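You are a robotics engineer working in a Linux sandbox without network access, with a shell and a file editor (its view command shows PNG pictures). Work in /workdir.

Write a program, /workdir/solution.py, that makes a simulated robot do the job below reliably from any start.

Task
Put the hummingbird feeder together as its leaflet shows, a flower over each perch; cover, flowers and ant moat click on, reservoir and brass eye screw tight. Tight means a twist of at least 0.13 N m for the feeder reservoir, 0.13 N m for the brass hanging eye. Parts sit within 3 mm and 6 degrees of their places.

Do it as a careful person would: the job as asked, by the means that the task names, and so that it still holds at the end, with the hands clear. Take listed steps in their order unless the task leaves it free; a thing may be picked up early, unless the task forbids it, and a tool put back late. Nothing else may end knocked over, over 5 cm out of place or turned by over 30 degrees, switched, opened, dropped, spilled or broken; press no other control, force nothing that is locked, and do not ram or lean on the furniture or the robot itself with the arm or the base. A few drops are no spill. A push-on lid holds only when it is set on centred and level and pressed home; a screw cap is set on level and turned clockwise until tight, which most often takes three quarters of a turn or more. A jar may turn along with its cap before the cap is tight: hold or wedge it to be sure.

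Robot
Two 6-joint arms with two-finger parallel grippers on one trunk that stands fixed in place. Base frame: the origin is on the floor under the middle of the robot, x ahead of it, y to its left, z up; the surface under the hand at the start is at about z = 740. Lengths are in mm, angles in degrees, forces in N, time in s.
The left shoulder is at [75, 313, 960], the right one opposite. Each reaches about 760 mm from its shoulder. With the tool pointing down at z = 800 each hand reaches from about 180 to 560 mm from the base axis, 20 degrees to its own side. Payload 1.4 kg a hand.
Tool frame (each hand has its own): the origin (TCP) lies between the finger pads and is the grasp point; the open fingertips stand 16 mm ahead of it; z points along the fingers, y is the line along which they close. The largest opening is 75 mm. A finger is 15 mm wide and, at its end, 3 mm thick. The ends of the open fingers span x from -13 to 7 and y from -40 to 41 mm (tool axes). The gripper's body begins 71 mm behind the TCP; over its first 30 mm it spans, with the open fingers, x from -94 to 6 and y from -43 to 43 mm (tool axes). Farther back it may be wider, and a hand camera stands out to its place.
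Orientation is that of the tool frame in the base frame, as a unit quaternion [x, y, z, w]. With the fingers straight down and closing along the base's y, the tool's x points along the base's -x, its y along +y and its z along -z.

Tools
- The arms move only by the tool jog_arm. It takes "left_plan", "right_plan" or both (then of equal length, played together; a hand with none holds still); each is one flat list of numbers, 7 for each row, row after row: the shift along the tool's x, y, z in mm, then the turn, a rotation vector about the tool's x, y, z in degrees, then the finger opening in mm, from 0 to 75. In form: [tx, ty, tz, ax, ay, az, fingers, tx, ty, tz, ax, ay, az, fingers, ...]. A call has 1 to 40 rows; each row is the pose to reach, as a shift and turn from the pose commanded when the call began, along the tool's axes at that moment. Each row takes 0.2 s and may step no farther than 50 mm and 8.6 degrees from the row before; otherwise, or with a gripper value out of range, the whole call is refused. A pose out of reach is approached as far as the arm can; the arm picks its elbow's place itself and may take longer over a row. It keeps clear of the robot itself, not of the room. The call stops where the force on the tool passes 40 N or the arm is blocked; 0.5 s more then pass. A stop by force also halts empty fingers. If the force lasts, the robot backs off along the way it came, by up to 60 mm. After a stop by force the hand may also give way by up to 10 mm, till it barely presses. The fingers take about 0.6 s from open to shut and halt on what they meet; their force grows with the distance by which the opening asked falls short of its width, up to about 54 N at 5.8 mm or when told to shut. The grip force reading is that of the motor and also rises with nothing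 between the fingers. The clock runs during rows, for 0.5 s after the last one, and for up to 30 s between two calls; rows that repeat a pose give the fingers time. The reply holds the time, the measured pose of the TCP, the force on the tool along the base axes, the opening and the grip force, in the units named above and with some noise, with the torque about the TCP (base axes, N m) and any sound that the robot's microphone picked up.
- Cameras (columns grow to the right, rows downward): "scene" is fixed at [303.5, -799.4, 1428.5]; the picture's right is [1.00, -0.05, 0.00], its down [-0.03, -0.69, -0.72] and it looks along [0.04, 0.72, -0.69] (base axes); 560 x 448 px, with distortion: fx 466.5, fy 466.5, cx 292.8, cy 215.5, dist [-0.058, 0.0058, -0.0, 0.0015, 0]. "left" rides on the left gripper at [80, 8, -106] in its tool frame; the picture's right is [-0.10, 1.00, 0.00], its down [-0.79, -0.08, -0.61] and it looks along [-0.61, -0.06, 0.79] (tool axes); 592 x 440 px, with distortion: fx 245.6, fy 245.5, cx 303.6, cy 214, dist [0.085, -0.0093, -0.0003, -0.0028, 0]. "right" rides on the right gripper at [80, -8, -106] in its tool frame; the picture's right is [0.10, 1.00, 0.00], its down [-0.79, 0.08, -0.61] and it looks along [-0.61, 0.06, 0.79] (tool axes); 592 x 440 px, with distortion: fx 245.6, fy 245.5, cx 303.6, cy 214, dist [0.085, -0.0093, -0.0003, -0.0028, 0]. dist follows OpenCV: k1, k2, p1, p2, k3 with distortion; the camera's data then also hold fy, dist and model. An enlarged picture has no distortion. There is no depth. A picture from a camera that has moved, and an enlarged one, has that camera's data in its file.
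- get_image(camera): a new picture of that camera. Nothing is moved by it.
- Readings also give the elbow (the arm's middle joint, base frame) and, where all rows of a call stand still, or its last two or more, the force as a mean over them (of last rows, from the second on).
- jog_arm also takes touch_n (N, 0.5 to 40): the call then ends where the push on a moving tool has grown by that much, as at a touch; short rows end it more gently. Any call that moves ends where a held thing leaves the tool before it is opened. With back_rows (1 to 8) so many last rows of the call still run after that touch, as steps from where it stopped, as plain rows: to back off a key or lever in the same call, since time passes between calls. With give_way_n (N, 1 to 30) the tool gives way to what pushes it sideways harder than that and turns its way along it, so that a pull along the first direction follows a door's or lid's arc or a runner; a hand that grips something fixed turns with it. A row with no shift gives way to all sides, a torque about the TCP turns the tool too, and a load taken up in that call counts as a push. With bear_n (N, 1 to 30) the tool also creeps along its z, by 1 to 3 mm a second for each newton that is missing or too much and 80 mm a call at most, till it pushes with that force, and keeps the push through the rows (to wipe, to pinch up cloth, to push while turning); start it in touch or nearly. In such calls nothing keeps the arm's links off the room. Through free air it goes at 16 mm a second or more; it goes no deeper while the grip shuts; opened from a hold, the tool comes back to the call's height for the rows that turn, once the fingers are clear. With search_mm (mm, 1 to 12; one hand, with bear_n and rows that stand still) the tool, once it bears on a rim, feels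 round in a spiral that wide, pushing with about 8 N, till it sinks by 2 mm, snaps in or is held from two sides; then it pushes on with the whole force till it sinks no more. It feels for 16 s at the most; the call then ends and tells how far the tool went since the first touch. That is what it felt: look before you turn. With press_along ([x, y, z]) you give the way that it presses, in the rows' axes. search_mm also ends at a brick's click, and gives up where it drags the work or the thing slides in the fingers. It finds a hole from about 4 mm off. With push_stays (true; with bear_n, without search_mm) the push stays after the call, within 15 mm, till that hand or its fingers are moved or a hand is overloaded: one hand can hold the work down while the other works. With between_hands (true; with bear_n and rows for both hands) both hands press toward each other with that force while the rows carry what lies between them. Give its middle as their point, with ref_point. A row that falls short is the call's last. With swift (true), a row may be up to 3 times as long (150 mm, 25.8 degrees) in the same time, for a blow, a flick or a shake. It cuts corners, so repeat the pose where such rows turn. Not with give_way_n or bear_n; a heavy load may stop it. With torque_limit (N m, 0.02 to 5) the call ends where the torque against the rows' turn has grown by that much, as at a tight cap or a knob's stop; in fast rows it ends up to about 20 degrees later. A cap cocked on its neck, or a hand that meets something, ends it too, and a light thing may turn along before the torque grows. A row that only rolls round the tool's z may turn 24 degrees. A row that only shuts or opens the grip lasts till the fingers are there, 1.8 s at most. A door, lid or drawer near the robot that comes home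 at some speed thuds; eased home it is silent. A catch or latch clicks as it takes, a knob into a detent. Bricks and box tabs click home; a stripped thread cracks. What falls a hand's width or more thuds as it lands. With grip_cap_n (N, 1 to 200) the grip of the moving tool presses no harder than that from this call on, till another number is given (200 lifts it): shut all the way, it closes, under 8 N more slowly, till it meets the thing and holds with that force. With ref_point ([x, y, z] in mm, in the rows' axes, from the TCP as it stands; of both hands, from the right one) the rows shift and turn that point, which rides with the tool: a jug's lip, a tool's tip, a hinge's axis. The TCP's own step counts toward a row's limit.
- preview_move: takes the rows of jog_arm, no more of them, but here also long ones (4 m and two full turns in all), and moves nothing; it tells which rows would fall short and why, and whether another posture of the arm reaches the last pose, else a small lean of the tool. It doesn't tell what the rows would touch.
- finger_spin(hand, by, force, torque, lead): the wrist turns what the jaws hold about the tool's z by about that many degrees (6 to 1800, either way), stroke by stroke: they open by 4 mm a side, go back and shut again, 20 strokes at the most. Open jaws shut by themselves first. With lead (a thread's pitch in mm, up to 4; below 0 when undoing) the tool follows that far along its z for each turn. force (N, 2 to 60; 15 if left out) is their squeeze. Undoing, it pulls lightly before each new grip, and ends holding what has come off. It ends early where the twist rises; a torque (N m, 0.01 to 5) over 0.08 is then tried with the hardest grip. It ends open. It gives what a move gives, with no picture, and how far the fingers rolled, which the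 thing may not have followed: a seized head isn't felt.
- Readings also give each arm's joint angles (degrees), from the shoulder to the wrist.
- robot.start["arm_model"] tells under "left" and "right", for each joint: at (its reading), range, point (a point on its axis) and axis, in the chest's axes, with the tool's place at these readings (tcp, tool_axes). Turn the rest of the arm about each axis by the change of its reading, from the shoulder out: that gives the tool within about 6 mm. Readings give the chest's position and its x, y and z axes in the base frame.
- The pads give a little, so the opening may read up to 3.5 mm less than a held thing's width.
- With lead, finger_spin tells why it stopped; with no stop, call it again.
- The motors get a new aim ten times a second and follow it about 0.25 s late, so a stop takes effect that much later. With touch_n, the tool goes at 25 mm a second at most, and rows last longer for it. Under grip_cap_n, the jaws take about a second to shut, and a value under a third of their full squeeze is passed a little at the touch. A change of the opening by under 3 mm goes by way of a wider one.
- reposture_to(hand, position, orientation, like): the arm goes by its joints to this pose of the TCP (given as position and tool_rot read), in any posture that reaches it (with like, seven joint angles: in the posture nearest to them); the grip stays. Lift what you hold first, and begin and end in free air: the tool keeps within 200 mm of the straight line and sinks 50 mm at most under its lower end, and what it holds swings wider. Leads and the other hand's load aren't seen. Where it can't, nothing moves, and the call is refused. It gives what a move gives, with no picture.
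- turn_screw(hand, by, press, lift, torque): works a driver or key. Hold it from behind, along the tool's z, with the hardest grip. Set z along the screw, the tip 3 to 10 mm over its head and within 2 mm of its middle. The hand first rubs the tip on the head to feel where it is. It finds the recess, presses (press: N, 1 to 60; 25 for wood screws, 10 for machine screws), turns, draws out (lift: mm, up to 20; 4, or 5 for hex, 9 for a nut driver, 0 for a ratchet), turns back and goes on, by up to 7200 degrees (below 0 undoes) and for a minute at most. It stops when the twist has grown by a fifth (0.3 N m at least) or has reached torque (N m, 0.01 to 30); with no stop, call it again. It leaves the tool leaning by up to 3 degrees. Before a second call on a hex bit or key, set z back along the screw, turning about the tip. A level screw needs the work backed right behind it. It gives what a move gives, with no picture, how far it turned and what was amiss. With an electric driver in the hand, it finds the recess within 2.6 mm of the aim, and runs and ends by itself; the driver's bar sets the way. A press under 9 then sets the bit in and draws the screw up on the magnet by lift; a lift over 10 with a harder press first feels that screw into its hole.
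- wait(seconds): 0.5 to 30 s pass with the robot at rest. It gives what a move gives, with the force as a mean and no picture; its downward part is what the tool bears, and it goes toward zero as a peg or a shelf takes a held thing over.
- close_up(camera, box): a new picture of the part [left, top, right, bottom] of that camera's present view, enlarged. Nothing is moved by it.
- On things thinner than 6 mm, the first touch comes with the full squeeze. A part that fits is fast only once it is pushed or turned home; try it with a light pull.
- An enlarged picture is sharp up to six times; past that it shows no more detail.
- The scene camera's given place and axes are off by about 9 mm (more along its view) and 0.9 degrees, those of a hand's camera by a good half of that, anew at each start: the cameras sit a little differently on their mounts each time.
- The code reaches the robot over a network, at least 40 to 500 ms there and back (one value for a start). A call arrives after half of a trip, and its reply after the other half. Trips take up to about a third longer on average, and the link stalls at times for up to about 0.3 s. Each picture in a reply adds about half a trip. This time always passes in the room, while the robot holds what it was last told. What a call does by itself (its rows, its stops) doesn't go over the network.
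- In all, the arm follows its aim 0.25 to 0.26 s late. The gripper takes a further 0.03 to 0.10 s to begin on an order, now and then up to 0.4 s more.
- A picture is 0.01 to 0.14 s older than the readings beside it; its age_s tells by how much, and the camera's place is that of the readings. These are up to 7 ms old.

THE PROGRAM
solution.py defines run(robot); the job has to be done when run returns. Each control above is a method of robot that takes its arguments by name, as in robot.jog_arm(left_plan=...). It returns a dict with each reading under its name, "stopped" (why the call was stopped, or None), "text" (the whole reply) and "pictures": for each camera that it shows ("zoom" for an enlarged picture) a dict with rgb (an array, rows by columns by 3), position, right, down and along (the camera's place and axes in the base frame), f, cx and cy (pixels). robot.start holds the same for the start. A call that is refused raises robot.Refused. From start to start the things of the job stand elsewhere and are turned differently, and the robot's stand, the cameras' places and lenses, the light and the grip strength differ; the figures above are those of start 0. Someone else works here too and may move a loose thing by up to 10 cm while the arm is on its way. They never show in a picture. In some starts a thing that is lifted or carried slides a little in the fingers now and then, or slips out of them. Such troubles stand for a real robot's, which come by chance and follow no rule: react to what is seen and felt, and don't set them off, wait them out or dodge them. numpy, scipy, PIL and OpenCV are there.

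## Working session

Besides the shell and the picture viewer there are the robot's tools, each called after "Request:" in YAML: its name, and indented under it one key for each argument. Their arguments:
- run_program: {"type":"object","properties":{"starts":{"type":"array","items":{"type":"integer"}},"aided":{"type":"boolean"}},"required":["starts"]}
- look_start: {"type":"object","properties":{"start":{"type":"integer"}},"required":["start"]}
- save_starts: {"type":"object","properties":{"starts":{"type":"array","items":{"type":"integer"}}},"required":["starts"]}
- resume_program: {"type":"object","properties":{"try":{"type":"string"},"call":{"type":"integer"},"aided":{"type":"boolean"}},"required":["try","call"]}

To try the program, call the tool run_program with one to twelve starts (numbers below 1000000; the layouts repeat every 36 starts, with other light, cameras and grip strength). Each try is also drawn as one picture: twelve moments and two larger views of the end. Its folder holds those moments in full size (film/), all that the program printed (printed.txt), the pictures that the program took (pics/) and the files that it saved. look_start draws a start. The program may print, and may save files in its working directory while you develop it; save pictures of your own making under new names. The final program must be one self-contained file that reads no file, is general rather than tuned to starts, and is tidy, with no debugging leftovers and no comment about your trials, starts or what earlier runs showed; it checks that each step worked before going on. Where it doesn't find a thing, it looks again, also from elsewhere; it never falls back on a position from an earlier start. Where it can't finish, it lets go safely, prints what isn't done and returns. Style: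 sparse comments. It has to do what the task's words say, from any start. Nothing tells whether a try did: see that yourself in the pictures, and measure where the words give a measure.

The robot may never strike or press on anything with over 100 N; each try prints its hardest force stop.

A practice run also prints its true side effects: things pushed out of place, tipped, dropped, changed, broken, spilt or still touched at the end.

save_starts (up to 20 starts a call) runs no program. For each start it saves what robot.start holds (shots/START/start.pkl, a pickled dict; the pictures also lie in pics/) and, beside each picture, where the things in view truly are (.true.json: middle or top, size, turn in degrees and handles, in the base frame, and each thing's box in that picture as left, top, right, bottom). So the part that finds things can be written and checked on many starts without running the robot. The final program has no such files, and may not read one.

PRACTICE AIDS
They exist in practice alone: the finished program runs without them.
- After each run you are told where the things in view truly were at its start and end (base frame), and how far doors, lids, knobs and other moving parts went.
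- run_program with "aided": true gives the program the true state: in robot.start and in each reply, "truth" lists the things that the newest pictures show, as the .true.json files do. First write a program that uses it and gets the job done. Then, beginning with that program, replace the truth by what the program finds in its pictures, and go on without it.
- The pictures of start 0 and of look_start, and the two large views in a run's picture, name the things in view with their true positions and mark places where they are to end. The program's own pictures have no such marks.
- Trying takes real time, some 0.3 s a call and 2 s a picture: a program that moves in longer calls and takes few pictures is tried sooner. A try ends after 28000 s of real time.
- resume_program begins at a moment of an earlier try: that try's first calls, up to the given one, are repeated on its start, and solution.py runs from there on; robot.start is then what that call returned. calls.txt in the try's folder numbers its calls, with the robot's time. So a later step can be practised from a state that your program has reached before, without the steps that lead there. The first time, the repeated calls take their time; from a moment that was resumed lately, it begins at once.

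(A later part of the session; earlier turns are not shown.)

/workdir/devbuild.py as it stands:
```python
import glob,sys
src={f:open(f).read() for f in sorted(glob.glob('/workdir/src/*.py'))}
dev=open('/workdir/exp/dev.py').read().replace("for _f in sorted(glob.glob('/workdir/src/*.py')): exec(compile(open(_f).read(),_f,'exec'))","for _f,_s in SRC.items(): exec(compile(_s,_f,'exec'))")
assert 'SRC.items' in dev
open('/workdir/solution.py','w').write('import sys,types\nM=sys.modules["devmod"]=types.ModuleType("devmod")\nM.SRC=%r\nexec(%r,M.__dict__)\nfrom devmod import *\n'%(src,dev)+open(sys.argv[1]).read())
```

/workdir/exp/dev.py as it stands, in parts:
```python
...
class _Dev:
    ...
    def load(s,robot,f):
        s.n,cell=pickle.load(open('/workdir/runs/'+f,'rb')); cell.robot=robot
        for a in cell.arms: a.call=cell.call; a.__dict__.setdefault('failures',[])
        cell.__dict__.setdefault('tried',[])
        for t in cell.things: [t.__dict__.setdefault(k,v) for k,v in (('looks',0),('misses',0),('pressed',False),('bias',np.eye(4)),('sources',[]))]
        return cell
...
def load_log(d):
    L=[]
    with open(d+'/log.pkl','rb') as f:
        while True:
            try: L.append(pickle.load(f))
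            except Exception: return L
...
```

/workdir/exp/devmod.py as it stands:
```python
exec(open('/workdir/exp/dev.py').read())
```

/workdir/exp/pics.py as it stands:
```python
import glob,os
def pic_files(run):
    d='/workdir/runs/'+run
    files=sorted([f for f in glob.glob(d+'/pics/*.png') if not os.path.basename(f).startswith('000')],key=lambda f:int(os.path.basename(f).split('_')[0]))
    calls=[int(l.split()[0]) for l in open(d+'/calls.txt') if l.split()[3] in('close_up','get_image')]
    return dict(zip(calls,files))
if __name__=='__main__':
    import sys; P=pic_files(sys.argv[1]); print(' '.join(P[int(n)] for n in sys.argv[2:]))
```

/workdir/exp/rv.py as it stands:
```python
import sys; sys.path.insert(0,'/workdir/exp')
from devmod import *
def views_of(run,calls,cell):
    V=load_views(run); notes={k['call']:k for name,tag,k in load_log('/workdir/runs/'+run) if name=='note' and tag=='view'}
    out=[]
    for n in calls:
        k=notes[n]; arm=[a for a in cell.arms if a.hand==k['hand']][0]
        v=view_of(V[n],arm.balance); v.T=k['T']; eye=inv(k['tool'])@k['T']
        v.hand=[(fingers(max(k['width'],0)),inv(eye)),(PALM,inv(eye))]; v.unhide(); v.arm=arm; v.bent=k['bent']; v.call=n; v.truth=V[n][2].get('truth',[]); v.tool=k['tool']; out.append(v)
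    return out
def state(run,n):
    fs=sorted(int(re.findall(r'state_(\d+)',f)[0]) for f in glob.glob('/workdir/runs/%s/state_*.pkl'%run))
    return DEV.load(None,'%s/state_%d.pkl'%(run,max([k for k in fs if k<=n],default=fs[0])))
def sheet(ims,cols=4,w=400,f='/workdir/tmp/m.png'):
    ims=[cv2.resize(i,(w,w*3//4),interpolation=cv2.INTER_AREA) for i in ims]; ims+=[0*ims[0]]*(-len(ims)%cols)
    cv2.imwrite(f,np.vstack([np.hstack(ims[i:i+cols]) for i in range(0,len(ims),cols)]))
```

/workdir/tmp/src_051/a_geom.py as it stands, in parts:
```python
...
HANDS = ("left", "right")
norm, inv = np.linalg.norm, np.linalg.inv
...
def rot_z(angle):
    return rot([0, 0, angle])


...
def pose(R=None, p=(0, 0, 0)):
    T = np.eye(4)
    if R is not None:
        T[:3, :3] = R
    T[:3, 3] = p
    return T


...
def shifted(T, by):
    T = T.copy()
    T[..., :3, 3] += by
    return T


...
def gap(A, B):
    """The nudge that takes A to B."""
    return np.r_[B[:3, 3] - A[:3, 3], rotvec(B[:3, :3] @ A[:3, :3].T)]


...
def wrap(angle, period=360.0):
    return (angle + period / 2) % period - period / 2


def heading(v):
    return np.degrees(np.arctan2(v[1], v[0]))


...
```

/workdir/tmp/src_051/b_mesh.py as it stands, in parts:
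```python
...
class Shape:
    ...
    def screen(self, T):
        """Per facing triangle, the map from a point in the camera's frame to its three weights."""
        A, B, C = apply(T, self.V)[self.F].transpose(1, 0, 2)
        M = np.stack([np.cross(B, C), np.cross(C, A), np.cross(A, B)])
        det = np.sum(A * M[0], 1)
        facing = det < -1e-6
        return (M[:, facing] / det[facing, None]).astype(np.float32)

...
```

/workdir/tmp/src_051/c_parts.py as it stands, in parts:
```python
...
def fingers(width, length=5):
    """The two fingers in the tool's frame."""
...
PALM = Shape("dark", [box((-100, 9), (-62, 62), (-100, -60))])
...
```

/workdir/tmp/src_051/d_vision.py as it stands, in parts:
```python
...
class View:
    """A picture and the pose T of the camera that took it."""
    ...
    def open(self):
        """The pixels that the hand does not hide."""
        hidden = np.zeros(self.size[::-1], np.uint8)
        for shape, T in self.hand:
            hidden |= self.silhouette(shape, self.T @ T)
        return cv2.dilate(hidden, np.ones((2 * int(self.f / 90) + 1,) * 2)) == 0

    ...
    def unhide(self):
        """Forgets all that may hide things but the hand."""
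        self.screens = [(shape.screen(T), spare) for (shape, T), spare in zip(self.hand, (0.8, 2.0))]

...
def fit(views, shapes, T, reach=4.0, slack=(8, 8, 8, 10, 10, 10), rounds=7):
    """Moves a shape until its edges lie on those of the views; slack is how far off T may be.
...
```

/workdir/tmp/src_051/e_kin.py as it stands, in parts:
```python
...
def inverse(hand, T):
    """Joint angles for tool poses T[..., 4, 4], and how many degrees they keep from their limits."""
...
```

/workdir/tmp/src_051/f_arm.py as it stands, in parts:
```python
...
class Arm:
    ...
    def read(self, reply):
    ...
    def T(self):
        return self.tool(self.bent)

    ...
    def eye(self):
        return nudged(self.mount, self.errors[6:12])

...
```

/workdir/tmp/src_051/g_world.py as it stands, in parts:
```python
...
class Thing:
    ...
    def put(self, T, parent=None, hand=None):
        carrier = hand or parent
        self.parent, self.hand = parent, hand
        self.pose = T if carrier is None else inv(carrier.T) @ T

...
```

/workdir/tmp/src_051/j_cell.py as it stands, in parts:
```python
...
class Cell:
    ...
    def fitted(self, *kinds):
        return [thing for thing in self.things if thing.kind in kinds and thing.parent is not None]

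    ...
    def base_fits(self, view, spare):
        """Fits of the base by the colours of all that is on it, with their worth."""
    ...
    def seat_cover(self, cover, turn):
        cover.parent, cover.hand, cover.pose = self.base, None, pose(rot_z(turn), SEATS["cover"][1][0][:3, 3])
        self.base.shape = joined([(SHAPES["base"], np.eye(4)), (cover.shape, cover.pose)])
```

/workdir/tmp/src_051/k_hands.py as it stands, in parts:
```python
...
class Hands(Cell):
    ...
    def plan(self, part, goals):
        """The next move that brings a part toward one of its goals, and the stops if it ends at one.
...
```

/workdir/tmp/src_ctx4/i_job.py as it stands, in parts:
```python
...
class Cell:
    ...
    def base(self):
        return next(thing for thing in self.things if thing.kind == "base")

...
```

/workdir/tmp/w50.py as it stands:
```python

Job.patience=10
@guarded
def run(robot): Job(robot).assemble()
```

View /workdir/tmp/m.png

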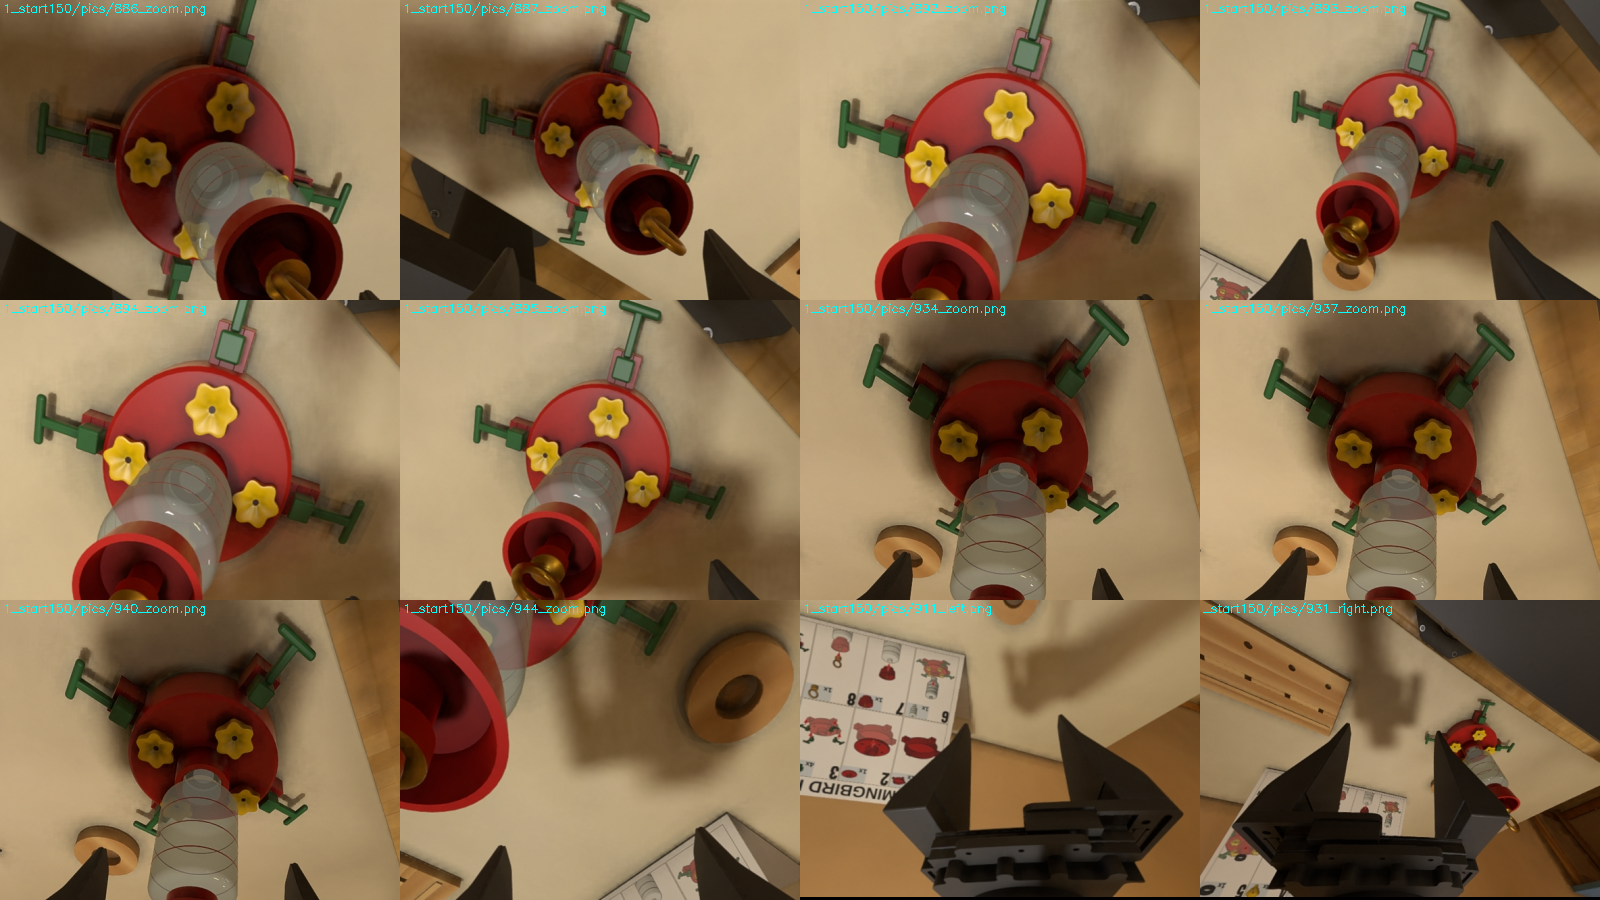

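```bash
cd /workdir && sed 's/patience=10/patience=4/' tmp/w50.py > tmp/w52.py && python3 devbuild.py tmp/w52.py
```

```text
(no output)
```

Request:
run_program:
  starts: [150,34,163,224]
  aided: true

```text
start 150: the program ran to its end; ended at 1262 s after 980 calls; force stops 0; side effects: none; picture: runs/052_start150/film.png
truly, at the start (base frame, mm): feeder base middle [481.0, -131.0, 754.0], turned -174.0 degrees; perch middle [547.0, 25.0, 747.0], turned 63.0 degrees; perch middle [317.0, -585.0, 747.0], turned -135.0 degrees; perch middle [350.0, -4.0, 747.0], turned 60.0 degrees; perch middle [254.0, -508.0, 747.0], turned -151.0 degrees; rubber gasket middle [299.0, 328.0, 743.0], turned 94.0 degrees; feeder cover middle [339.0, 116.0, 756.0], turned -129.0 degrees; feeder flower middle [583.0, -409.0, 750.0], turned -86.0 degrees; feeder flower middle [359.0, -150.0, 750.0], turned -136.0 degrees; feeder flower middle [275.0, -308.0, 750.0], turned -23.0 degrees; feeder flower middle [462.0, -597.0, 750.0], turned 136.0 degrees; feeder reservoir middle [469.0, 275.0, 802.0], turned -37.0 degrees; ant moat middle [618.0, 242.0, 761.0], turned 77.0 degrees; brass hanging eye middle [522.0, 170.0, 761.0], turned 100.0 degrees; drying board middle [395.0, -385.0, 749.0], turned -90.0 degrees; bottle stand middle [485.0, 100.0, 748.0], turned -90.0 degrees
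truly, at the end (base frame, mm): feeder base middle [344.0, 17.0, 754.0], turned -168.0 degrees; perch middle [261.0, -1.0, 757.0], turned -168.0 degrees; perch middle [362.0, -66.0, 757.0], turned -78.0 degrees; perch middle [427.0, 35.0, 757.0], turned 12.0 degrees; perch middle [326.0, 100.0, 757.0], turned 102.0 degrees; rubber gasket middle [345.0, 18.0, 778.0], turned -91.0 degrees; feeder cover middle [344.0, 17.0, 778.0], turned 13.0 degrees; feeder flower middle [353.0, -23.0, 775.0], turned -127.0 degrees; feeder flower middle [304.0, 8.0, 775.0], turned 143.0 degrees; feeder flower middle [335.0, 57.0, 775.0], turned -127.0 degrees; feeder flower middle [384.0, 26.0, 775.0], turned 163.0 degrees; feeder reservoir middle [344.0, 17.0, 843.0], turned -143.0 degrees; ant moat middle [344.0, 17.0, 917.0], turned -51.0 degrees; brass hanging eye middle [344.0, 17.0, 951.0], turned -33.0 degrees; drying board middle [395.0, -385.0, 749.0], turned -90.0 degrees
Starting over from a new look: the perch slipped out of the fingers
The feeder is assembled.
end 980 calls 1262 s, cpu 69

start 34: the program ran to its end; ended at 1306 s after 1123 calls; force stops 0; side effects: none; picture: runs/052_start34/film.png
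truly, at the start (base frame, mm): feeder base middle [472.0, -21.0, 754.0], turned 13.0 degrees; perch middle [266.0, 96.0, 747.0], turned 77.0 degrees; perch middle [272.0, -155.0, 747.0], turned -18.0 degrees; perch middle [244.0, -267.0, 747.0], turned 146.0 degrees; perch middle [577.0, -242.0, 747.0], turned -88.0 degrees; rubber gasket middle [417.0, 171.0, 743.0], turned -94.0 degrees; feeder cover middle [304.0, 210.0, 756.0], turned -71.0 degrees; feeder flower middle [510.0, -230.0, 750.0], turned -106.0 degrees; feeder flower middle [254.0, -425.0, 750.0], turned 89.0 degrees; feeder flower middle [284.0, 1.0, 750.0], turned 107.0 degrees; feeder flower middle [636.0, -265.0, 750.0], turned -34.0 degrees; feeder reservoir middle [563.0, 152.0, 802.0], turned -58.0 degrees; ant moat middle [473.0, 422.0, 761.0], turned 20.0 degrees; brass hanging eye middle [425.0, 289.0, 761.0], turned -36.0 degrees; bottle stand middle [485.0, 200.0, 748.0], turned -90.0 degrees; drying board middle [395.0, -285.0, 749.0], turned -90.0 degrees
truly, at the end (base frame, mm): feeder base middle [321.0, 40.0, 754.0], turned -26.0 degrees; perch middle [245.0, 78.0, 757.0], turned 154.0 degrees; perch middle [359.0, 116.0, 757.0], turned 64.0 degrees; perch middle [397.0, 2.0, 757.0], turned -26.0 degrees; perch middle [283.0, -36.0, 757.0], turned -117.0 degrees; rubber gasket middle [321.0, 40.0, 778.0], turned -147.0 degrees; feeder cover middle [321.0, 40.0, 778.0], turned -116.0 degrees; feeder flower middle [284.0, 58.0, 775.0], turned 165.0 degrees; feeder flower middle [358.0, 22.0, 775.0], turned 5.0 degrees; feeder flower middle [339.0, 77.0, 776.0], turned -5.0 degrees; feeder flower middle [303.0, 3.0, 775.0], turned -147.0 degrees; feeder reservoir middle [321.0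, 40.0, 843.0], turned -129.0 degrees; ant moat middle [321.0, 40.0, 917.0], turned -72.0 degrees; brass hanging eye middle [321.0, 40.0, 951.0], turned -161.0 degrees; drying board middle [395.0, -285.0, 749.0], turned -90.0 degrees; bottle stand middle [485.0, 200.0, 748.0], turned -90.0 degrees
The feeder is assembled.
end 1123 calls 1306 s, cpu 123

start 163: the program ran to its end; ended at 1328 s after 1183 calls; force stops 0; side effects: none; picture: runs/052_start163/film.png
truly, at the start (base frame, mm): feeder base middle [445.0, 52.0, 754.0], turned 89.0 degrees; perch middle [428.0, -98.0, 754.0], turned 23.0 degrees; perch middle [589.0, 13.0, 747.0], turned -167.0 degrees; perch middle [594.0, -297.0, 754.0], turned -143.0 degrees; perch middle [433.0, -455.0, 747.0], turned -90.0 degrees; rubber gasket middle [449.0, 474.0, 743.0], turned -15.0 degrees; feeder cover middle [362.0, 252.0, 756.0], turned 164.0 degrees; feeder flower middle [616.0, -40.0, 750.0], turned 169.0 degrees; feeder flower middle [374.0, -154.0, 750.0], turned 105.0 degrees; feeder flower middle [641.0, -383.0, 750.0], turned -158.0 degrees; feeder flower middle [304.0, -103.0, 750.0], turned 117.0 degrees; feeder reservoir middle [487.0, 375.0, 802.0], turned -93.0 degrees; ant moat middle [552.0, 494.0, 761.0], turned 36.0 degrees; brass hanging eye middle [337.0, 361.0, 761.0], turned 0.0 degrees; drying board middle [507.0, -196.0, 749.0], turned -90.0 degrees; bottle stand middle [535.0, 250.0, 748.0], turned -90.0 degrees
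truly, at the end (base frame, mm): feeder base middle [321.0, 39.0, 754.0], turned 25.0 degrees; perch middle [356.0, -38.0, 758.0], turned -66.0 degrees; perch middle [397.0, 74.0, 757.0], turned 24.0 degrees; perch middle [244.0, 3.0, 758.0], turned -157.0 degrees; perch middle [284.0, 115.0, 757.0], turned 115.0 degrees; rubber gasket middle [320.0, 39.0, 778.0], turned -80.0 degrees; feeder cover middle [321.0, 39.0, 778.0], turned 114.0 degrees; feeder flower middle [304.0, 76.0, 775.0], turned -117.0 degrees; feeder flower middle [337.0, 1.0, 775.0], turned 144.0 degrees; feeder flower middle [358.0, 55.0, 775.0], turned -127.0 degrees; feeder flower middle [283.0, 22.0, 775.0], turned 34.0 degrees; feeder reservoir middle [321.0, 39.0, 843.0], turned -11.0 degrees; ant moat middle [321.0, 39.0, 917.0], turned -50.0 degrees; brass hanging eye middle [321.0, 39.0, 951.0], turned -157.0 degrees; bottle stand middle [535.0, 250.0, 748.0], turned -90.0 degrees; drying board middle [507.0, -196.0, 749.0], turned -90.0 degrees
Starting over from a new look: the perch did not find its hole
The feeder is assembled.
end 1183 calls 1328 s, cpu 102

start 224: the program ran to its end; ended at 1501 s after 1126 calls; force stops 0; side effects: none; picture: runs/052_start224/film.png
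truly, at the start (base frame, mm): feeder base middle [422.0, -93.0, 754.0], turned 75.0 degrees; perch middle [578.0, -76.0, 747.0], turned 14.0 degrees; perch middle [641.0, -174.0, 747.0], turned -28.0 degrees; perch middle [623.0, 2.0, 747.0], turned 148.0 degrees; perch middle [344.0, -401.0, 747.0], turned -68.0 degrees; rubber gasket middle [371.0, 261.0, 743.0], turned -174.0 degrees; feeder cover middle [371.0, 145.0, 756.0], turned -28.0 degrees; feeder flower middle [530.0, 36.0, 750.0], turned 86.0 degrees; feeder flower middle [387.0, -265.0, 750.0], turned 146.0 degrees; feeder flower middle [634.0, -242.0, 750.0], turned 20.0 degrees; feeder reservoir middle [371.0, 357.0, 802.0], turned -137.0 degrees; ant moat middle [639.0, 247.0, 761.0], turned -160.0 degrees; brass hanging eye middle [509.0, 88.0, 761.0], turned 155.0 degrees; drying board middle [495.0, -335.0, 749.0], turned -90.0 degrees; bottle stand middle [585.0, 150.0, 748.0], turned -90.0 degrees
truly, at the end (base frame, mm): feeder base middle [402.0, 116.0, 754.0], turned 85.0 degrees; perch middle [487.0, 108.0, 757.0], turned -5.0 degrees; perch middle [394.0, 31.0, 757.0], turned -95.0 degrees; perch middle [410.0, 200.0, 757.0], turned 85.0 degrees; perch middle [317.0, 123.0, 757.0], turned 175.0 degrees; rubber gasket middle [402.0, 116.0, 778.0], turned 75.0 degrees; feeder cover middle [402.0, 116.0, 778.0], turned -8.0 degrees; feeder flower middle [442.0, 110.0, 775.0], turned 122.0 degrees; feeder flower middle [408.0, 156.0, 775.0], turned 31.0 degrees; feeder flower middle [396.0, 75.0, 775.0], turned 131.0 degrees; feeder flower middle [361.0, 122.0, 775.0], turned 42.0 degrees; feeder reservoir middle [402.0, 116.0, 843.0], turned 114.0 degrees; ant moat middle [402.0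, 116.0, 917.0], turned 55.0 degrees; brass hanging eye middle [402.0, 116.0, 951.0], turned -46.0 degrees; drying board middle [495.0, -335.0, 749.0], turned -90.0 degrees
Starting over from a new look: the flower is not where it was
Starting over from a new look: the base is not where it was
The feeder is assembled.
end 1126 calls 1501 s, cpu 85
```

```bash
cd /workdir && cp tmp/final_051.py solution.py; python3 exp/pk.py '052_*'; grep -h TROUBLE runs/052_*/say.txt | cut -c1-200; sed -n 112,330p src/d_vision.py; grep -n "def best_cover" -A32 src/h_find.py; grep -n "def presence" -A22 src/h_find.py; grep -n "def first_guess" -A16 src/h_find.py
```

```text
start150 co(0,c3):2 pe(-20,c7):1 ba(0,c1):0 pe(0,c2):2 pe(-10,c2):1 pe(-30,c21):0 pe(-10,c2):1 fl(0,c1):2 fl(0,c1):1 fl(-20,c4):1 fl(-10,c2):1 re(0,c1):1 mo(-30,c8):1 ey(-10,c3):1
start163 ba(0,c0):0 co(0,c0):1 pe(0,c2):2 pe(-10,c18):11X pe(-10,c18):11 pe(-10,c3):1 pe(-20,c17):0 pe(0,c4):1 pe(-10,c5):8 fl(-10,c2):1 fl(0,c1):1 fl(-30,c14):1 fl(-30,c10):1 re(0,c0):1 mo(10,c2):6 ey(-10,c1):1
start224 co(-20,c5):1 pe(-50,c14):0 pe(-10,c2):6 pe(-30,c24):0 pe(-10,c2):2 pe(-60,c20):0 pe(0,c4):1 pe(-20,c13):0 pe(0,c4):3 fl(-20,c4):1 fl(30,c7):1 fl(30,c9):1 fl(0,c1):1 ba(-20,c4):0 re(0,c0):1 mo(-30,c9):1 ey(-10,c4):1
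start34 ba(0,c0):0 co(0,c1):1 pe(0,c3):1 pe(-10,c3):5 pe(-10,c8):5 pe(30,c17):0 pe(0,c5):1 fl(0,c1):1 fl(20,c34):0 fl(-100,c26):0 fl(50,c33):0 fl(80,c19):0 fl(20,c7):1 fl(-30,c10):1 fl(-20,c4):1 ba(-10,c1):0 re(-20,c3):1 mo(-10,c1):1 ey(-10,c1):1
[153 184s 15c] TROUBLE the perch slipped out of the fingers call:38 < steer:141 < follow:164 < glide:176 < take:70 < fetch:157
[400 438s 48c] TROUBLE the perch did not find its hole enter:128 < fit_part:170 < step:386 < assemble:425
[537 656s 39c] TROUBLE the flower is not where it was locate:166 < examine:197 < fetch:144 < fit_part:166 < step:386 < assemble:425
[1055 1414s 78c] TROUBLE the base is not where it was locate:166 < sight:98 < measure_cover:344 < tighten:353 < step:385 < assemble:425
    def silhouette(self, shape, T, shrink=1):
        mask = np.zeros(self.size[::-1] // shrink, np.uint8)
        corners = np.round((self.project(apply(T, shape.V)) + 0.5) * 16 / shrink - 8).clip(-1e5, 1e5)
        facing = np.sum(shape.N * (shape.V[shape.F[:, 0]] - apply(inv(T), self.T[:3, 3])), 1) < 0
        for triangle in corners.astype(np.int32)[shape.F[facing]]:
            cv2.fillConvexPoly(mask, triangle, 1, shift=4)
        return mask


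class Outline:
    """The edges of a shape that a view should show, sampled as points on the shape."""

    def __init__(self, view, shape, T, spacing=5.0):
        self.view, self.colour = view, shape.colour
        C = inv(view.T) @ T
        P, across, (rim, grazing, line) = shape.edges(C, spacing / view.f)
        normal = unit(view.pixels(P + 0.01 * across) - view.pixels(P))
        step = across * norm(P, axis=1)[:, None] / view.f
        screen = shape.screen(C)
        keep = np.flatnonzero(P[:, 2] > 10)
        keep = keep[~covered(screen, P[keep], 0.7)]
        self.whole = max(len(keep), 1)
        keep = keep[view.inside(view.pixels(P[keep]), 3)]
        for other, spare in view.screens:
            for side in (-1, 1):
                clear = P[keep] + side * (spare * across[keep] + 2 * step[keep])
                keep = keep[~covered(other, clear, -6.0)]
        self.points, self.normal = apply(inv(C), P[keep]), normal[keep]
        outer = rim[keep] & ~covered(screen, P[keep] + 2.5 * step[keep])
        # A wall seen at a glancing angle mirrors the table, so the colour may end at either of its edges.
        self.outer = outer | (grazing[keep] & ~rim[keep])
        self.stripe = line[keep] & (shape.colour == "clear")
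        self.worth = np.where(outer & ~grazing[keep] | self.stripe, 1.0, 0.35)

    def search(self, T, reach, inner):
        """Finds the picture's edge near each point; returns its pixel and how clear it is."""
        view = self.view
        at = view.project(apply(T, self.points))
        step = max(0.7, reach / 14)
        offsets = np.arange(-int(reach / step) - 4, int(reach / step) + 5) * step
        line = at[:, None] + offsets[:, None] * self.normal[:, None]
        tangent = self.normal[:, None, ::-1] * (1.3, -1.3)
        rgb = (view.sample(line) + view.sample(line + tangent) + view.sample(line - tangent)) / 3
        like, key, bright = likeness(rgb, self.colour), rgb @ np.float32(KEYS[self.colour][0]), rgb.mean(2) + 12
        level = (bright[:, :-6] + bright[:, 6:]) / 2
        drop = (key[:, 2:-4] - key[:, 4:-2]) / level
        score = np.clip(drop, 0, None) * np.clip(like[:, :-6] - like[:, 6:], 0, 1) * self.outer[:, None] * 6
        change = norm(rgb[:, 2:-4] - rgb[:, 4:-2], axis=2) / level
        if self.colour == "clear":
            red = (rgb[..., 0] - rgb[..., 1]) / bright
            ridge = red[:, 3:-3] - np.maximum(red[:, :-6], red[:, 6:])
            score = np.where(self.stripe[:, None], 9 * np.clip(ridge, 0, None), 2.5 * score + 5 * change)
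            score = score / (1 + score)
        elif inner:
            plain = 2 * change * np.maximum(like[:, :-6], like[:, 6:] * ~self.outer[:, None])
            score = np.where((score.max(1) > 0.25)[:, None], score, np.minimum(plain, 0.25 + 0.1 * plain))
        offsets = offsets[3:-3]
        k = 1 + np.argmax((np.sqrt(score) * np.exp(-0.5 * (offsets / reach) ** 2))[:, 1:-1], 1)
        a, b, c = (score[np.arange(len(k)), k + d] for d in (-1, 0, 1))
        fine = np.clip(0.5 * (a - c) / np.minimum(a - 2 * b + c, -1e-6), -1, 1)
        out = offsets[k] + fine * step + EDGE_BIAS * self.outer
        return at + out[:, None] * self.normal, np.clip((b - 0.06) / 0.4, 0, 1)

    def misfit(self, T, found):
        """Each point's distance from its edge in pixels, and its change with a nudge of T."""
        view, world = self.view, apply(T, self.points)
        P = apply(inv(view.T), world)
        at = view.pixels(P)
        slope = np.stack([np.sum((view.pixels(P + 0.01 * d) - at) * self.normal, 1) * 100
                          for d in view.T[:3, :3]], 1)
        return (np.sum((found - at) * self.normal, 1),
                np.c_[slope, np.radians(np.cross(world - T[:3, 3], slope))])


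class Fit:
    """A shape's pose T, how well it is known (info), and the share of its edges that agree (score)."""

    def __init__(self, T, info=np.zeros((6, 6)), score=0.0, shown=0.0):
        self.T, self.info, self.score, self.shown = T, info, score, shown

    def blend(self, T, spread):
        """The pose that best agrees with the fit and with T, which is known to within spread."""
        prior = np.diag(1.0 / np.square(spread))
        return nudged(self.T, np.linalg.solve(self.info + prior, prior @ gap(self.T, T)))


def fit(views, shapes, T, reach=4.0, slack=(8, 8, 8, 10, 10, 10), rounds=7):
    """Moves a shape until its edges lie on those of the views; slack is how far off T may be.

    A glossy rim makes a part look thinner or thicker, so the outline may also swell by some tenths of a mm.
    """
    prior, anchor, swell = np.diag(1.0 / np.square(np.r_[slack, 0.2])), T, 0.0
    for n in range(rounds):
        late = n >= rounds - 3
        matches = []
        for view, shape in zip(views, shapes if isinstance(shapes, list) else [shapes] * len(views)):
            per_mm = view.f / norm(T[:3, 3] - view.T[:3, 3])
            pixels = max(2.5, per_mm * max(0.55, reach * 0.55 ** max(n - 1, 0)))
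            outline = Outline(view, shape, T, np.clip(shape.radius * per_mm / (40 if late else 16), 1.5, 12))
            if len(outline.points) > 5:
                matches.append((outline, per_mm, pixels / 3) + outline.search(T, pixels, late))
        if not matches:
            return Fit(T)
        for _ in range(3):
            info, pull = np.zeros((7, 7)), np.zeros(7)
            agree = seen = whole = 0
            for outline, per_mm, spread, found, clear in matches:
                error, slope = outline.misfit(T, found)
                error, slope = error - swell * per_mm * outline.outer, np.c_[slope, per_mm * outline.outer]
                worth = outline.worth
                weight = np.sqrt(worth) * clear / (1 + (error / spread) ** 2) ** 2 / spread ** 2 * min(1, 40 / len(error))
                info += slope.T @ (slope * weight[:, None])
                pull += slope.T @ (error * weight)
                agree += worth @ ((np.abs(error) < max(1.6, 0.3 * per_mm)) & (clear > 0.25))
                seen += worth.sum()
                whole += worth.sum() * outline.whole / len(error)
            step = np.linalg.solve(info + prior, pull + prior @ np.r_[gap(T, anchor), -swell])
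            T, swell = nudged(T, step[:6]), swell + step[6]
    info = info[:6, :6] - np.outer(info[6, :6], info[6, :6]) / (info[6, 6] + prior[6, 6])
    return Fit(T, info, agree / seen, seen / whole)


174:def best_cover(view, members, T, reach):
175-    """The pose on the table near T at which the (shape, pose) members of a group best cover their colours."""
176-    maps = {colour: (likeness(view.rgb, colour) - 0.4) * view.open for colour in {shape.colour for shape, _ in members}}
177-    steps = np.array(list(itertools.product(np.linspace(-1, 1, 11), np.linspace(-1, 1, 11), np.linspace(-1, 1, 9))))
178-    for shift, turn in ((reach, 40), (reach / 5, 10), (reach / 20, 3)):
179-        poses = shifted(T @ spins(2, steps[:, 2] * turn), steps * (shift, shift, 0))
180-        score = sum(view.lookup(carried(poses @ place, surface_points(shape, int(shape.radius ** 2 / 20) + 10)),
181-                                maps[shape.colour])[0].sum(1) for shape, place in members)
182-        T = poses[np.argmax(score)]
183-    return T
184-
185-
186-def best_edges(view, shape, T, reach):
187-    """The pose, shifted along the table from T, at which a shape's edges best lie on those of the view."""
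188-    outline, per_mm = Outline(view, shape, T, 4), view.f / norm(T[:3, 3] - view.T[:3, 3])
189-    if len(outline.points) < 20:
190-        return T
191-    smooth = cv2.GaussianBlur(np.log(view.rgb + 12), (0, 0), 0.4 * per_mm)
192-    slopes = [np.abs(cv2.Scharr(smooth, -1, *order)).sum(2) * np.sign(cv2.Scharr(smooth, -1, *order).sum(2))
193-              for order in ((1, 0), (0, 1))]
194-    steps = np.array(list(itertools.product(*[np.arange(-reach, reach + 1, 1.25)] * 2, [0])))
195-    du, dv = view.lookup(apply(T, outline.points) + steps[:, None], *[slope * view.open * per_mm / 32 for slope in slopes])
196-    nu, nv = outline.normal.T
197-    across = np.clip(np.abs(du * nu + dv * nv) - 2 * np.abs(du * nv - dv * nu), 0, None)
198-    return shifted(T, steps[np.argmax(across / (across + 0.05) @ outline.worth)])
199-
200-
201-def first_guess(view, shape, T):
202-    """Where to begin a fit. Glass has too many edges to begin anywhere but right on them."""
203-    return best_edges(view, shape, T, 10) if shape.colour == "clear" else T
204-
205-
206-def lowest(shape, T):
149:def presence(view, shape, T, valid):
150-    """The share of a shape that the view can show, and how much of that has the shape's colour."""
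151-    P = apply(inv(view.T) @ T, surface_points(shape)[::17])
152-    pixels, shown = view.pixels(P), P[:, 2] > 0.5 * norm(P, axis=1)
153-    for screen, _ in view.screens[len(view.hand):]:
154-        shown &= ~covered(screen, P, 0.0)
155-    pixels = pixels[view.inside(pixels) & shown].round().astype(int)
156-    pixels = pixels[valid[pixels[:, 1], pixels[:, 0]]]
157-    colour = likeness(view.rgb[pixels[:, 1], pixels[:, 0]], shape.colour)
158-    return len(pixels) / len(P), np.sum(colour > 0.5) / max(len(pixels), 1)
159-
160-
161-def turned_to_holes(view, T):
162-    """The cover's pose, turned about its axis until its holes lie on those of the view."""
163-    turns = np.arange(-45, 45, 0.5)
164-    rings = np.array([[apply(quarter, circle(radius, 12.5, 41, 12)) for quarter in QUARTERS] for radius in (3.9, 6.3)])
165-    points = carried(T @ spins(2, turns), rings.reshape(-1, 3))
166-    *rgb, shown = view.lookup(points, *np.moveaxis(view.rgb, 2, 0), view.open)
167-    inside, outside = np.moveaxis(np.stack(rgb, -1).reshape(len(turns), 2, 4, 12, 3), 1, 0)
168-    contrast = norm(inside - outside, axis=-1) / (norm(outside, axis=-1) + 20) * shown.reshape(-1, 2, 4, 12).min(1)
169-    match = np.sqrt(np.percentile(contrast, 30, axis=2)).sum(1)
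170-    DEV.match = match  # dev
171-    return T @ pose(rot_z(turns[np.argmax(sum(np.roll(match, k) for k in range(-2, 3)))]))
201:def first_guess(view, shape, T):
202-    """Where to begin a fit. Glass has too many edges to begin anywhere but right on them."""
203-    return best_edges(view, shape, T, 10) if shape.colour == "clear" else T
204-
205-
206-def lowest(shape, T):
207-    return apply(T, shape.shell)[:, 2].min() - TABLE
208-
209-
210-def alike(one, other):
211-    return KEYS[one.shape.colour][0] == KEYS[other.shape.colour][0]
212-
213-
214-def detect(views, kinds, things, table):
215-    """The parts of these kinds that the views show, the surest first, as (weight, Thing)."""
216-    found, valids = [], [unhidden(view, things) for view in views]
217-    for view, valid in zip(views, valids):
```

```bash
cd /workdir && cat > exp/offl.py <<'E'
exec(open('/workdir/exp/rv.py').read())
from pics import pic_files
def offline(run,like):
    job=state(like,10**6); P=pic_files(run)
    def view(n,width=75):
        p=json.load(open(P[n][:-4]+'.json')); p['rgb']=cv2.imread(P[n])[...,::-1].copy()
        hand=p.get('of') or p.get('camera')
        if hand not in HANDS: hand=HAND(n)
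        arm=[a for a in job.arms if a.hand==hand][0]; arm.width=width
        v=View(p,arm.balance); T=v.T@inv(arm.given_mount)
        arm.q=inverse(hand,shifted(T,-np.hstack([np.eye(3),T[:3,:3]])@arm.offsets))[0]; arm.play*=0
        v.T=arm.T@arm.eye; v.hand=[(fingers(width),inv(arm.eye)),(PALM,inv(arm.eye))]; v.unhide(); v.arm,v.bent,v.call=arm,arm.bent,n
        return v
    os.makedirs('/tmp/rp',exist_ok=True); os.chdir('/tmp/rp')
    return job,view
E
cat runs/051_start150/pics/886_zoom.json | tr -d ' \n' | cut -c1-500; echo; cat > tmp/t28.py <<'E'
exec(open('/workdir/exp/offl.py').read())
HAND=lambda n:H
job,view=offline('051_start150','052_start150')
job.seat_cover(job.fitted('cover')[0],0)
off=job.base.T[:3,3]-(344,17,740); dy=wrap(heading(job.base.T[:,0])+168,90); print(off,dy,[a.balance for a in job.arms])
B=pose(rot_z(-157+dy),np.array((310,43,740))+off)
for n in (826,828,832,834,873,876,879):
  for H in HANDS:
    job.base.put(B); v=view(n); job.screen(v,job.base)
    DEV.say=lambda *a:None
    r=job.base_fits(v,50); print(n,H,[(round(w,2),round(f.score,2),round(f.shown,2)) for w,f in r],gap(B,max(r,key=lambda x:x[0])[1].T).round(1))
    DEV.fit(v,job.base.shape,B,max(r,key=lambda x:x[0])[1],H)
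E
python3 tmp/t28.py 2>&1 | cut -c1-200
```

```text
{"position":[352.0,147.0,1111.3],"right":[0.6024,-0.7829,0.1556],"down":[-0.6857,-0.4078,0.603],"along":[-0.4085,-0.4699,-0.7825],"f":751.8,"cx":292.7,"cy":565.0,"age_s":0.039}

[ 5.11  2.03 -0.19] 1.0175741712954505 [array([1.  , 1.  , 0.97]), array([0.98, 1.  , 0.98])]
826 left [(np.float64(1.37), np.float64(0.92), np.float64(0.44)), (np.float64(1.37), np.float64(0.92), np.float64(0.44))] [ 0.6 -1.6  0.2 -0.3 -0.  -0.7]
826 right [(np.float64(1.25), np.float64(0.8), np.float64(0.52)), (np.float64(1.26), np.float64(0.81), np.float64(0.51))] [ 7.1  1.5 -1.9  0.1  1.1 -2.7]
828 left [(np.float64(1.36), np.float64(0.91), np.float64(0.44)), (np.float64(1.36), np.float64(0.91), np.float64(0.45))] [ 0.6 -1.6  0.2 -0.4 -0.1 -0.7]
828 right [(np.float64(1.26), np.float64(0.81), np.float64(0.51)), (np.float64(1.27), np.float64(0.82), np.float64(0.51))] [ 7.1  1.5 -1.7  0.1  1.2 -2.8]
832 left [(np.float64(1.4), np.float64(0.95), np.float64(0.45)), (np.float64(1.42), np.float64(0.97), np.float64(0.45))] [ 0.6 -0.8  0.4  0.  -0.3 -0.2]
832 right [(np.float64(1.03), np.float64(0.58), np.float64(0.79)), (np.float64(1.04), np.float64(0.59), np.float64(0.79))] [-31.   11.1 -14.4   1.4   0.4  -2.2]
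834 left [(np.float64(1.4), np.float64(0.95), np.float64(0.45)), (np.float64(1.39), np.float64(0.94), np.float64(0.45))] [ 0.5 -0.7  0.5  0.1 -0.  -0.2]
834 right [(np.float64(1.02), np.float64(0.57), np.float64(0.79)), (np.float64(1.02), np.float64(0.57), np.float64(0.79))] [-31.1  11.2 -14.4   1.5   0.7  -2.2]
873 left [(np.float64(1.01), np.float64(0.56), np.float64(0.7)), (np.float64(1.01), np.float64(0.56), np.float64(0.7))] [ 29.8 -13.2   3.1  -1.   -0.1   1.1]
873 right [(np.float64(1.22), np.float64(0.77), np.float64(0.55)), (np.float64(1.22), np.float64(0.77), np.float64(0.55))] [ 1.5 -0.9  0.2  0.1 -0.  -0.6]
876 left [(np.float64(0.97), np.float64(0.52), np.float64(0.69)), (np.float64(1.0), np.float64(0.55), np.float64(0.69))] [ 28.8 -13.1   3.2  -0.4  -0.1   1.4]
876 right [(np.float64(1.2), np.float64(0.75), np.float64(0.56)), (np.float64(1.28), np.float64(0.83), np.float64(0.55))] [ 1.1 -0.1 -0.  -0.2  0.7 -0.6]
879 left [(np.float64(0.98), np.float64(0.53), np.float64(0.7)), (np.float64(0.97), np.float64(0.52), np.float64(0.7))] [ 29.3 -13.5   2.8  -0.5  -0.1   1.2]
879 right [(np.float64(1.21), np.float64(0.76), np.float64(0.56)), (np.float64(1.23), np.float64(0.78), np.float64(0.54))] [ 1.4 -0.5 -0.1 -0.4  0.9 -0.8]
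```

```bash
cd /workdir && cat > tmp/t29.py <<'E'
exec(open('/workdir/exp/offl.py').read())
HAND=lambda n:'left' if n<860 else 'right'
job,view=offline('051_start150','052_start150')
job.seat_cover(job.fitted('cover')[0],0)
B=pose(rot_z(-156.5),(315.7,44,740)); DEV.say=lambda *a:None
for n in (826,832):
  for e in (0,6,10,14,20,30,-6,-10,-14,-20):
    job.base.put(B@pose(rot_z(e))); v=view(n); job.screen(v,job.base)
    f=fit([v],job.base.shape,job.base.T,8,(8,8,3,1.5,1.5,8)); r=max(job.base_fits(v,20),key=lambda x:x[0])
    print(n,e,'sight %.2f yaw %.1f'%(f.score,gap(B,f.T)[5]),'locate %.2f yaw %.1f'%(r[0],gap(B,r[1].T)[5]))
job.things=[t for t in job.things if t.kind!='perch']
for n in (834,873,876,879):
    job.base.put(B); v=view(n); job.screen(v,job.base); print(n,['%.2f'%w for w,f in job.base_fits(v,50)])
E
python3 tmp/t29.py 2>&1 | cut -c1-200
cat > tmp/t30.py <<'E'
exec(open('/workdir/exp/rv.py').read())
for d in sorted(glob.glob('/workdir/runs/052_*')):
    L=[e for e in load_log(d) if e[0]!='note']; first=False
    for l in open(d+'/say.txt'):
        if ' plan perch' in l: plan=l.split('cost')[1].strip(); k=0
        if ' peck perch' in l:
            n=int(l[1:].split()[0]); vs=[np.array(x.split(),float) for x in re.findall(r'\[([-\d. ]+)\]',l)]
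            tr=L[n-1][2]['truth']; b=[t for t in tr if 'base' in t['name']][0]; hand='left' if 'left' in plan else 'right'
            p=min([t for t in tr if t['name']=='perch'],key=lambda t:norm(np.array(t['centre'])-L[n-1][2][hand+'_position']))
            yaw=p['yaw']-wrap(p['yaw']-b['yaw'],90); R=rot_z(yaw)
            stem=np.array(p['centre'])-rot_z(p['yaw'])@(15.55,0,0); true=R.T@(stem-b['centre'])-(69,0,0); bel=R.T@vs[-2]
            k+=1
            if k==1: print('\n'+d[-3:],plan[:24],'|',end=' ')
            if k<9: print('t(%.1f %.1f z%d) b(%.1f %.1f %.1f)'%(*true[:2],p['foot_top_z'][0]-756,*bel),end=' ')
E
python3 tmp/t30.py
```

```text
826 0 sight 0.97 yaw -0.2 locate 1.41 yaw -0.2
826 6 sight 0.84 yaw -0.2 locate 1.28 yaw -0.2
826 10 sight 0.73 yaw 10.4 locate 1.23 yaw -0.2
826 14 sight 0.68 yaw 16.6 locate 1.20 yaw -0.1
826 20 sight 0.71 yaw 17.9 locate 1.19 yaw -0.1
826 30 sight 0.72 yaw 29.0 locate 1.19 yaw -0.1
826 -6 sight 0.85 yaw -0.1 locate 1.31 yaw -0.1
826 -10 sight 0.76 yaw -10.4 locate 1.26 yaw -0.1
826 -14 sight 0.77 yaw -15.3 locate 1.22 yaw -0.1
826 -20 sight 0.73 yaw -21.3 locate 1.19 yaw -0.2
832 0 sight 0.95 yaw 0.3 locate 1.41 yaw 0.3
832 6 sight 0.84 yaw 0.1 locate 1.30 yaw 0.0
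832 10 sight 0.75 yaw 9.8 locate 1.24 yaw -0.0
832 14 sight 0.75 yaw 13.8 locate 1.19 yaw 0.0
832 20 sight 0.73 yaw 16.3 locate 1.18 yaw 0.3
832 30 sight 0.67 yaw 27.9 locate 1.18 yaw 0.3
832 -6 sight 0.85 yaw 0.4 locate 1.31 yaw 0.5
832 -10 sight 0.69 yaw -9.4 locate 1.27 yaw 0.5
832 -14 sight 0.69 yaw -14.1 locate 1.21 yaw 0.5
832 -20 sight 0.73 yaw -18.6 locate 1.19 yaw 0.4
834 ['1.22', '1.22']
873 ['1.10', '1.10']
876 ['1.08', '1.12']
879 ['1.07', '1.11']

150 6.9 right lean -20 w 14  | t(-0.1 0.2 z-4) b(0.3 -0.2 -3.9) 
150 2.4 right lean 0 w 14 op | t(-2.2 1.4 z0) b(-0.5 0.9 0.1) t(0.0 1.5 z-5) b(-0.5 1.3 -5.5) 
150 2.4 right lean -10 w 14  | t(-0.3 -1.1 z-4) b(0.2 0.2 -3.8) 
150 2.5 left lean -10 w 14 o | t(-0.3 -0.1 z-5) b(-0.1 -0.7 -4.8) 
163 1.5 right lean 0 w 14 op | t(-1.1 0.0 z0) b(-0.3 0.0 -0.8) t(0.3 -0.2 z-4) b(0.3 -2.2 -3.9) 
163 18.0 left lean -10 w 14  | t(-1.8 -0.7 z0) b(-0.8 -0.1 -0.9) t(-2.5 -1.1 z0) b(0.3 -0.5 -1.0) t(-2.4 -1.4 z0) b(-0.2 -1.4 -0.3) t(-3.2 -1.0 z0) b(-0.9 -1.0 -0.1) t(-2.4 -1.4 z0) b(0.8 -0.8 -0.4) t(-2.5 -0.2 z0) b(-0.4 0.3 -0.3) t(-3.2 -1.0 z0) b(-1.5 -0.6 -0.4) t(-2.5 -0.2 z0) b(-0.8 0.1 -0.2) 
163 3.0 left lean -10 w 14 o | t(1.0 0.9 z-6) b(-0.2 1.1 -6.0) 
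163 3.8 right lean 0 w 14 op | t(-0.4 1.0 z-7) b(3.6 0.7 -6.5) 
163 5.1 right lean -10 w 14  | t(-1.1 -1.4 z0) b(0.4 -1.4 0.7) t(-0.4 -2.1 z0) b(-0.2 -0.5 0.1) t(-2.5 -1.4 z0) b(-2.3 -0.2 0.1) t(-0.4 -0.7 z0) b(-0.9 -0.0 -0.5) t(-0.4 -0.7 z-1) b(-0.7 0.4 -0.6) t(-0.3 -3.5 z0) b(-0.4 -1.9 0.7) t(-1.1 -1.6 z0) b(-1.0 -0.8 0.7) t(0.3 0.3 z-6) b(-1.0 2.7 -4.5) 
224 2.4 right lean -10 w 14  | t(-1.6 -2.0 z0) b(-0.1 -0.3 -0.0) t(-2.6 -2.2 z0) b(-1.4 -0.6 0.1) t(-0.9 -0.8 z1) b(0.0 0.1 0.5) t(-1.8 -0.8 z0) b(-1.0 -0.0 -0.1) t(-0.9 -0.8 z-1) b(0.3 1.0 -1.0) t(-0.6 -0.6 z-7) b(0.3 -1.2 -6.3) 
224 2.4 right lean -10 w 14  | t(-0.9 0.4 z0) b(-0.2 -0.3 -0.4) t(0.1 -0.3 z-5) b(-1.3 1.6 -5.0) 
224 4.5 right lean 0 w 14 op | t(0.1 0.7 z-6) b(1.2 -1.1 -6.9) 
224 3.9 right lean 0 w 14 op | t(-2.3 -1.8 z5) b(-1.5 -1.9 3.7) t(-2.3 -1.8 z5) b(-1.0 -1.9 3.2) t(0.1 0.9 z-3) b(1.1 0.3 -4.7) 
t34 3.2 left lean 0 w 14 ope | t(-0.4 0.2 z-8) b(-0.8 -3.1 -7.7) 
t34 2.6 right lean -10 w 14  | t(-0.4 -2.1 z0) b(0.2 -1.1 0.7) t(-0.4 -1.8 z0) b(-0.6 0.2 0.0) t(-0.4 -1.8 z0) b(-1.1 -0.1 0.2) t(0.3 -1.1 z0) b(0.4 1.0 -0.6) t(0.3 0.3 z-7) b(-0.1 1.4 -6.6) 
t34 7.8 right lean -10 w 14  | t(-1.8 -0.7 z0) b(0.3 0.3 0.4) t(-1.8 -0.7 z0) b(-0.6 0.4 -0.1) t(-1.8 -0.7 z0) b(-0.9 -0.3 0.2) t(-1.1 -2.8 z0) b(-0.5 -3.3 0.2) t(0.3 0.1 z-4) b(0.2 -0.9 -4.6) 
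t34 4.6 left lean 0 w 14 ope | t(0.3 0.3 z-8) b(-0.5 2.7 -7.4) 
```

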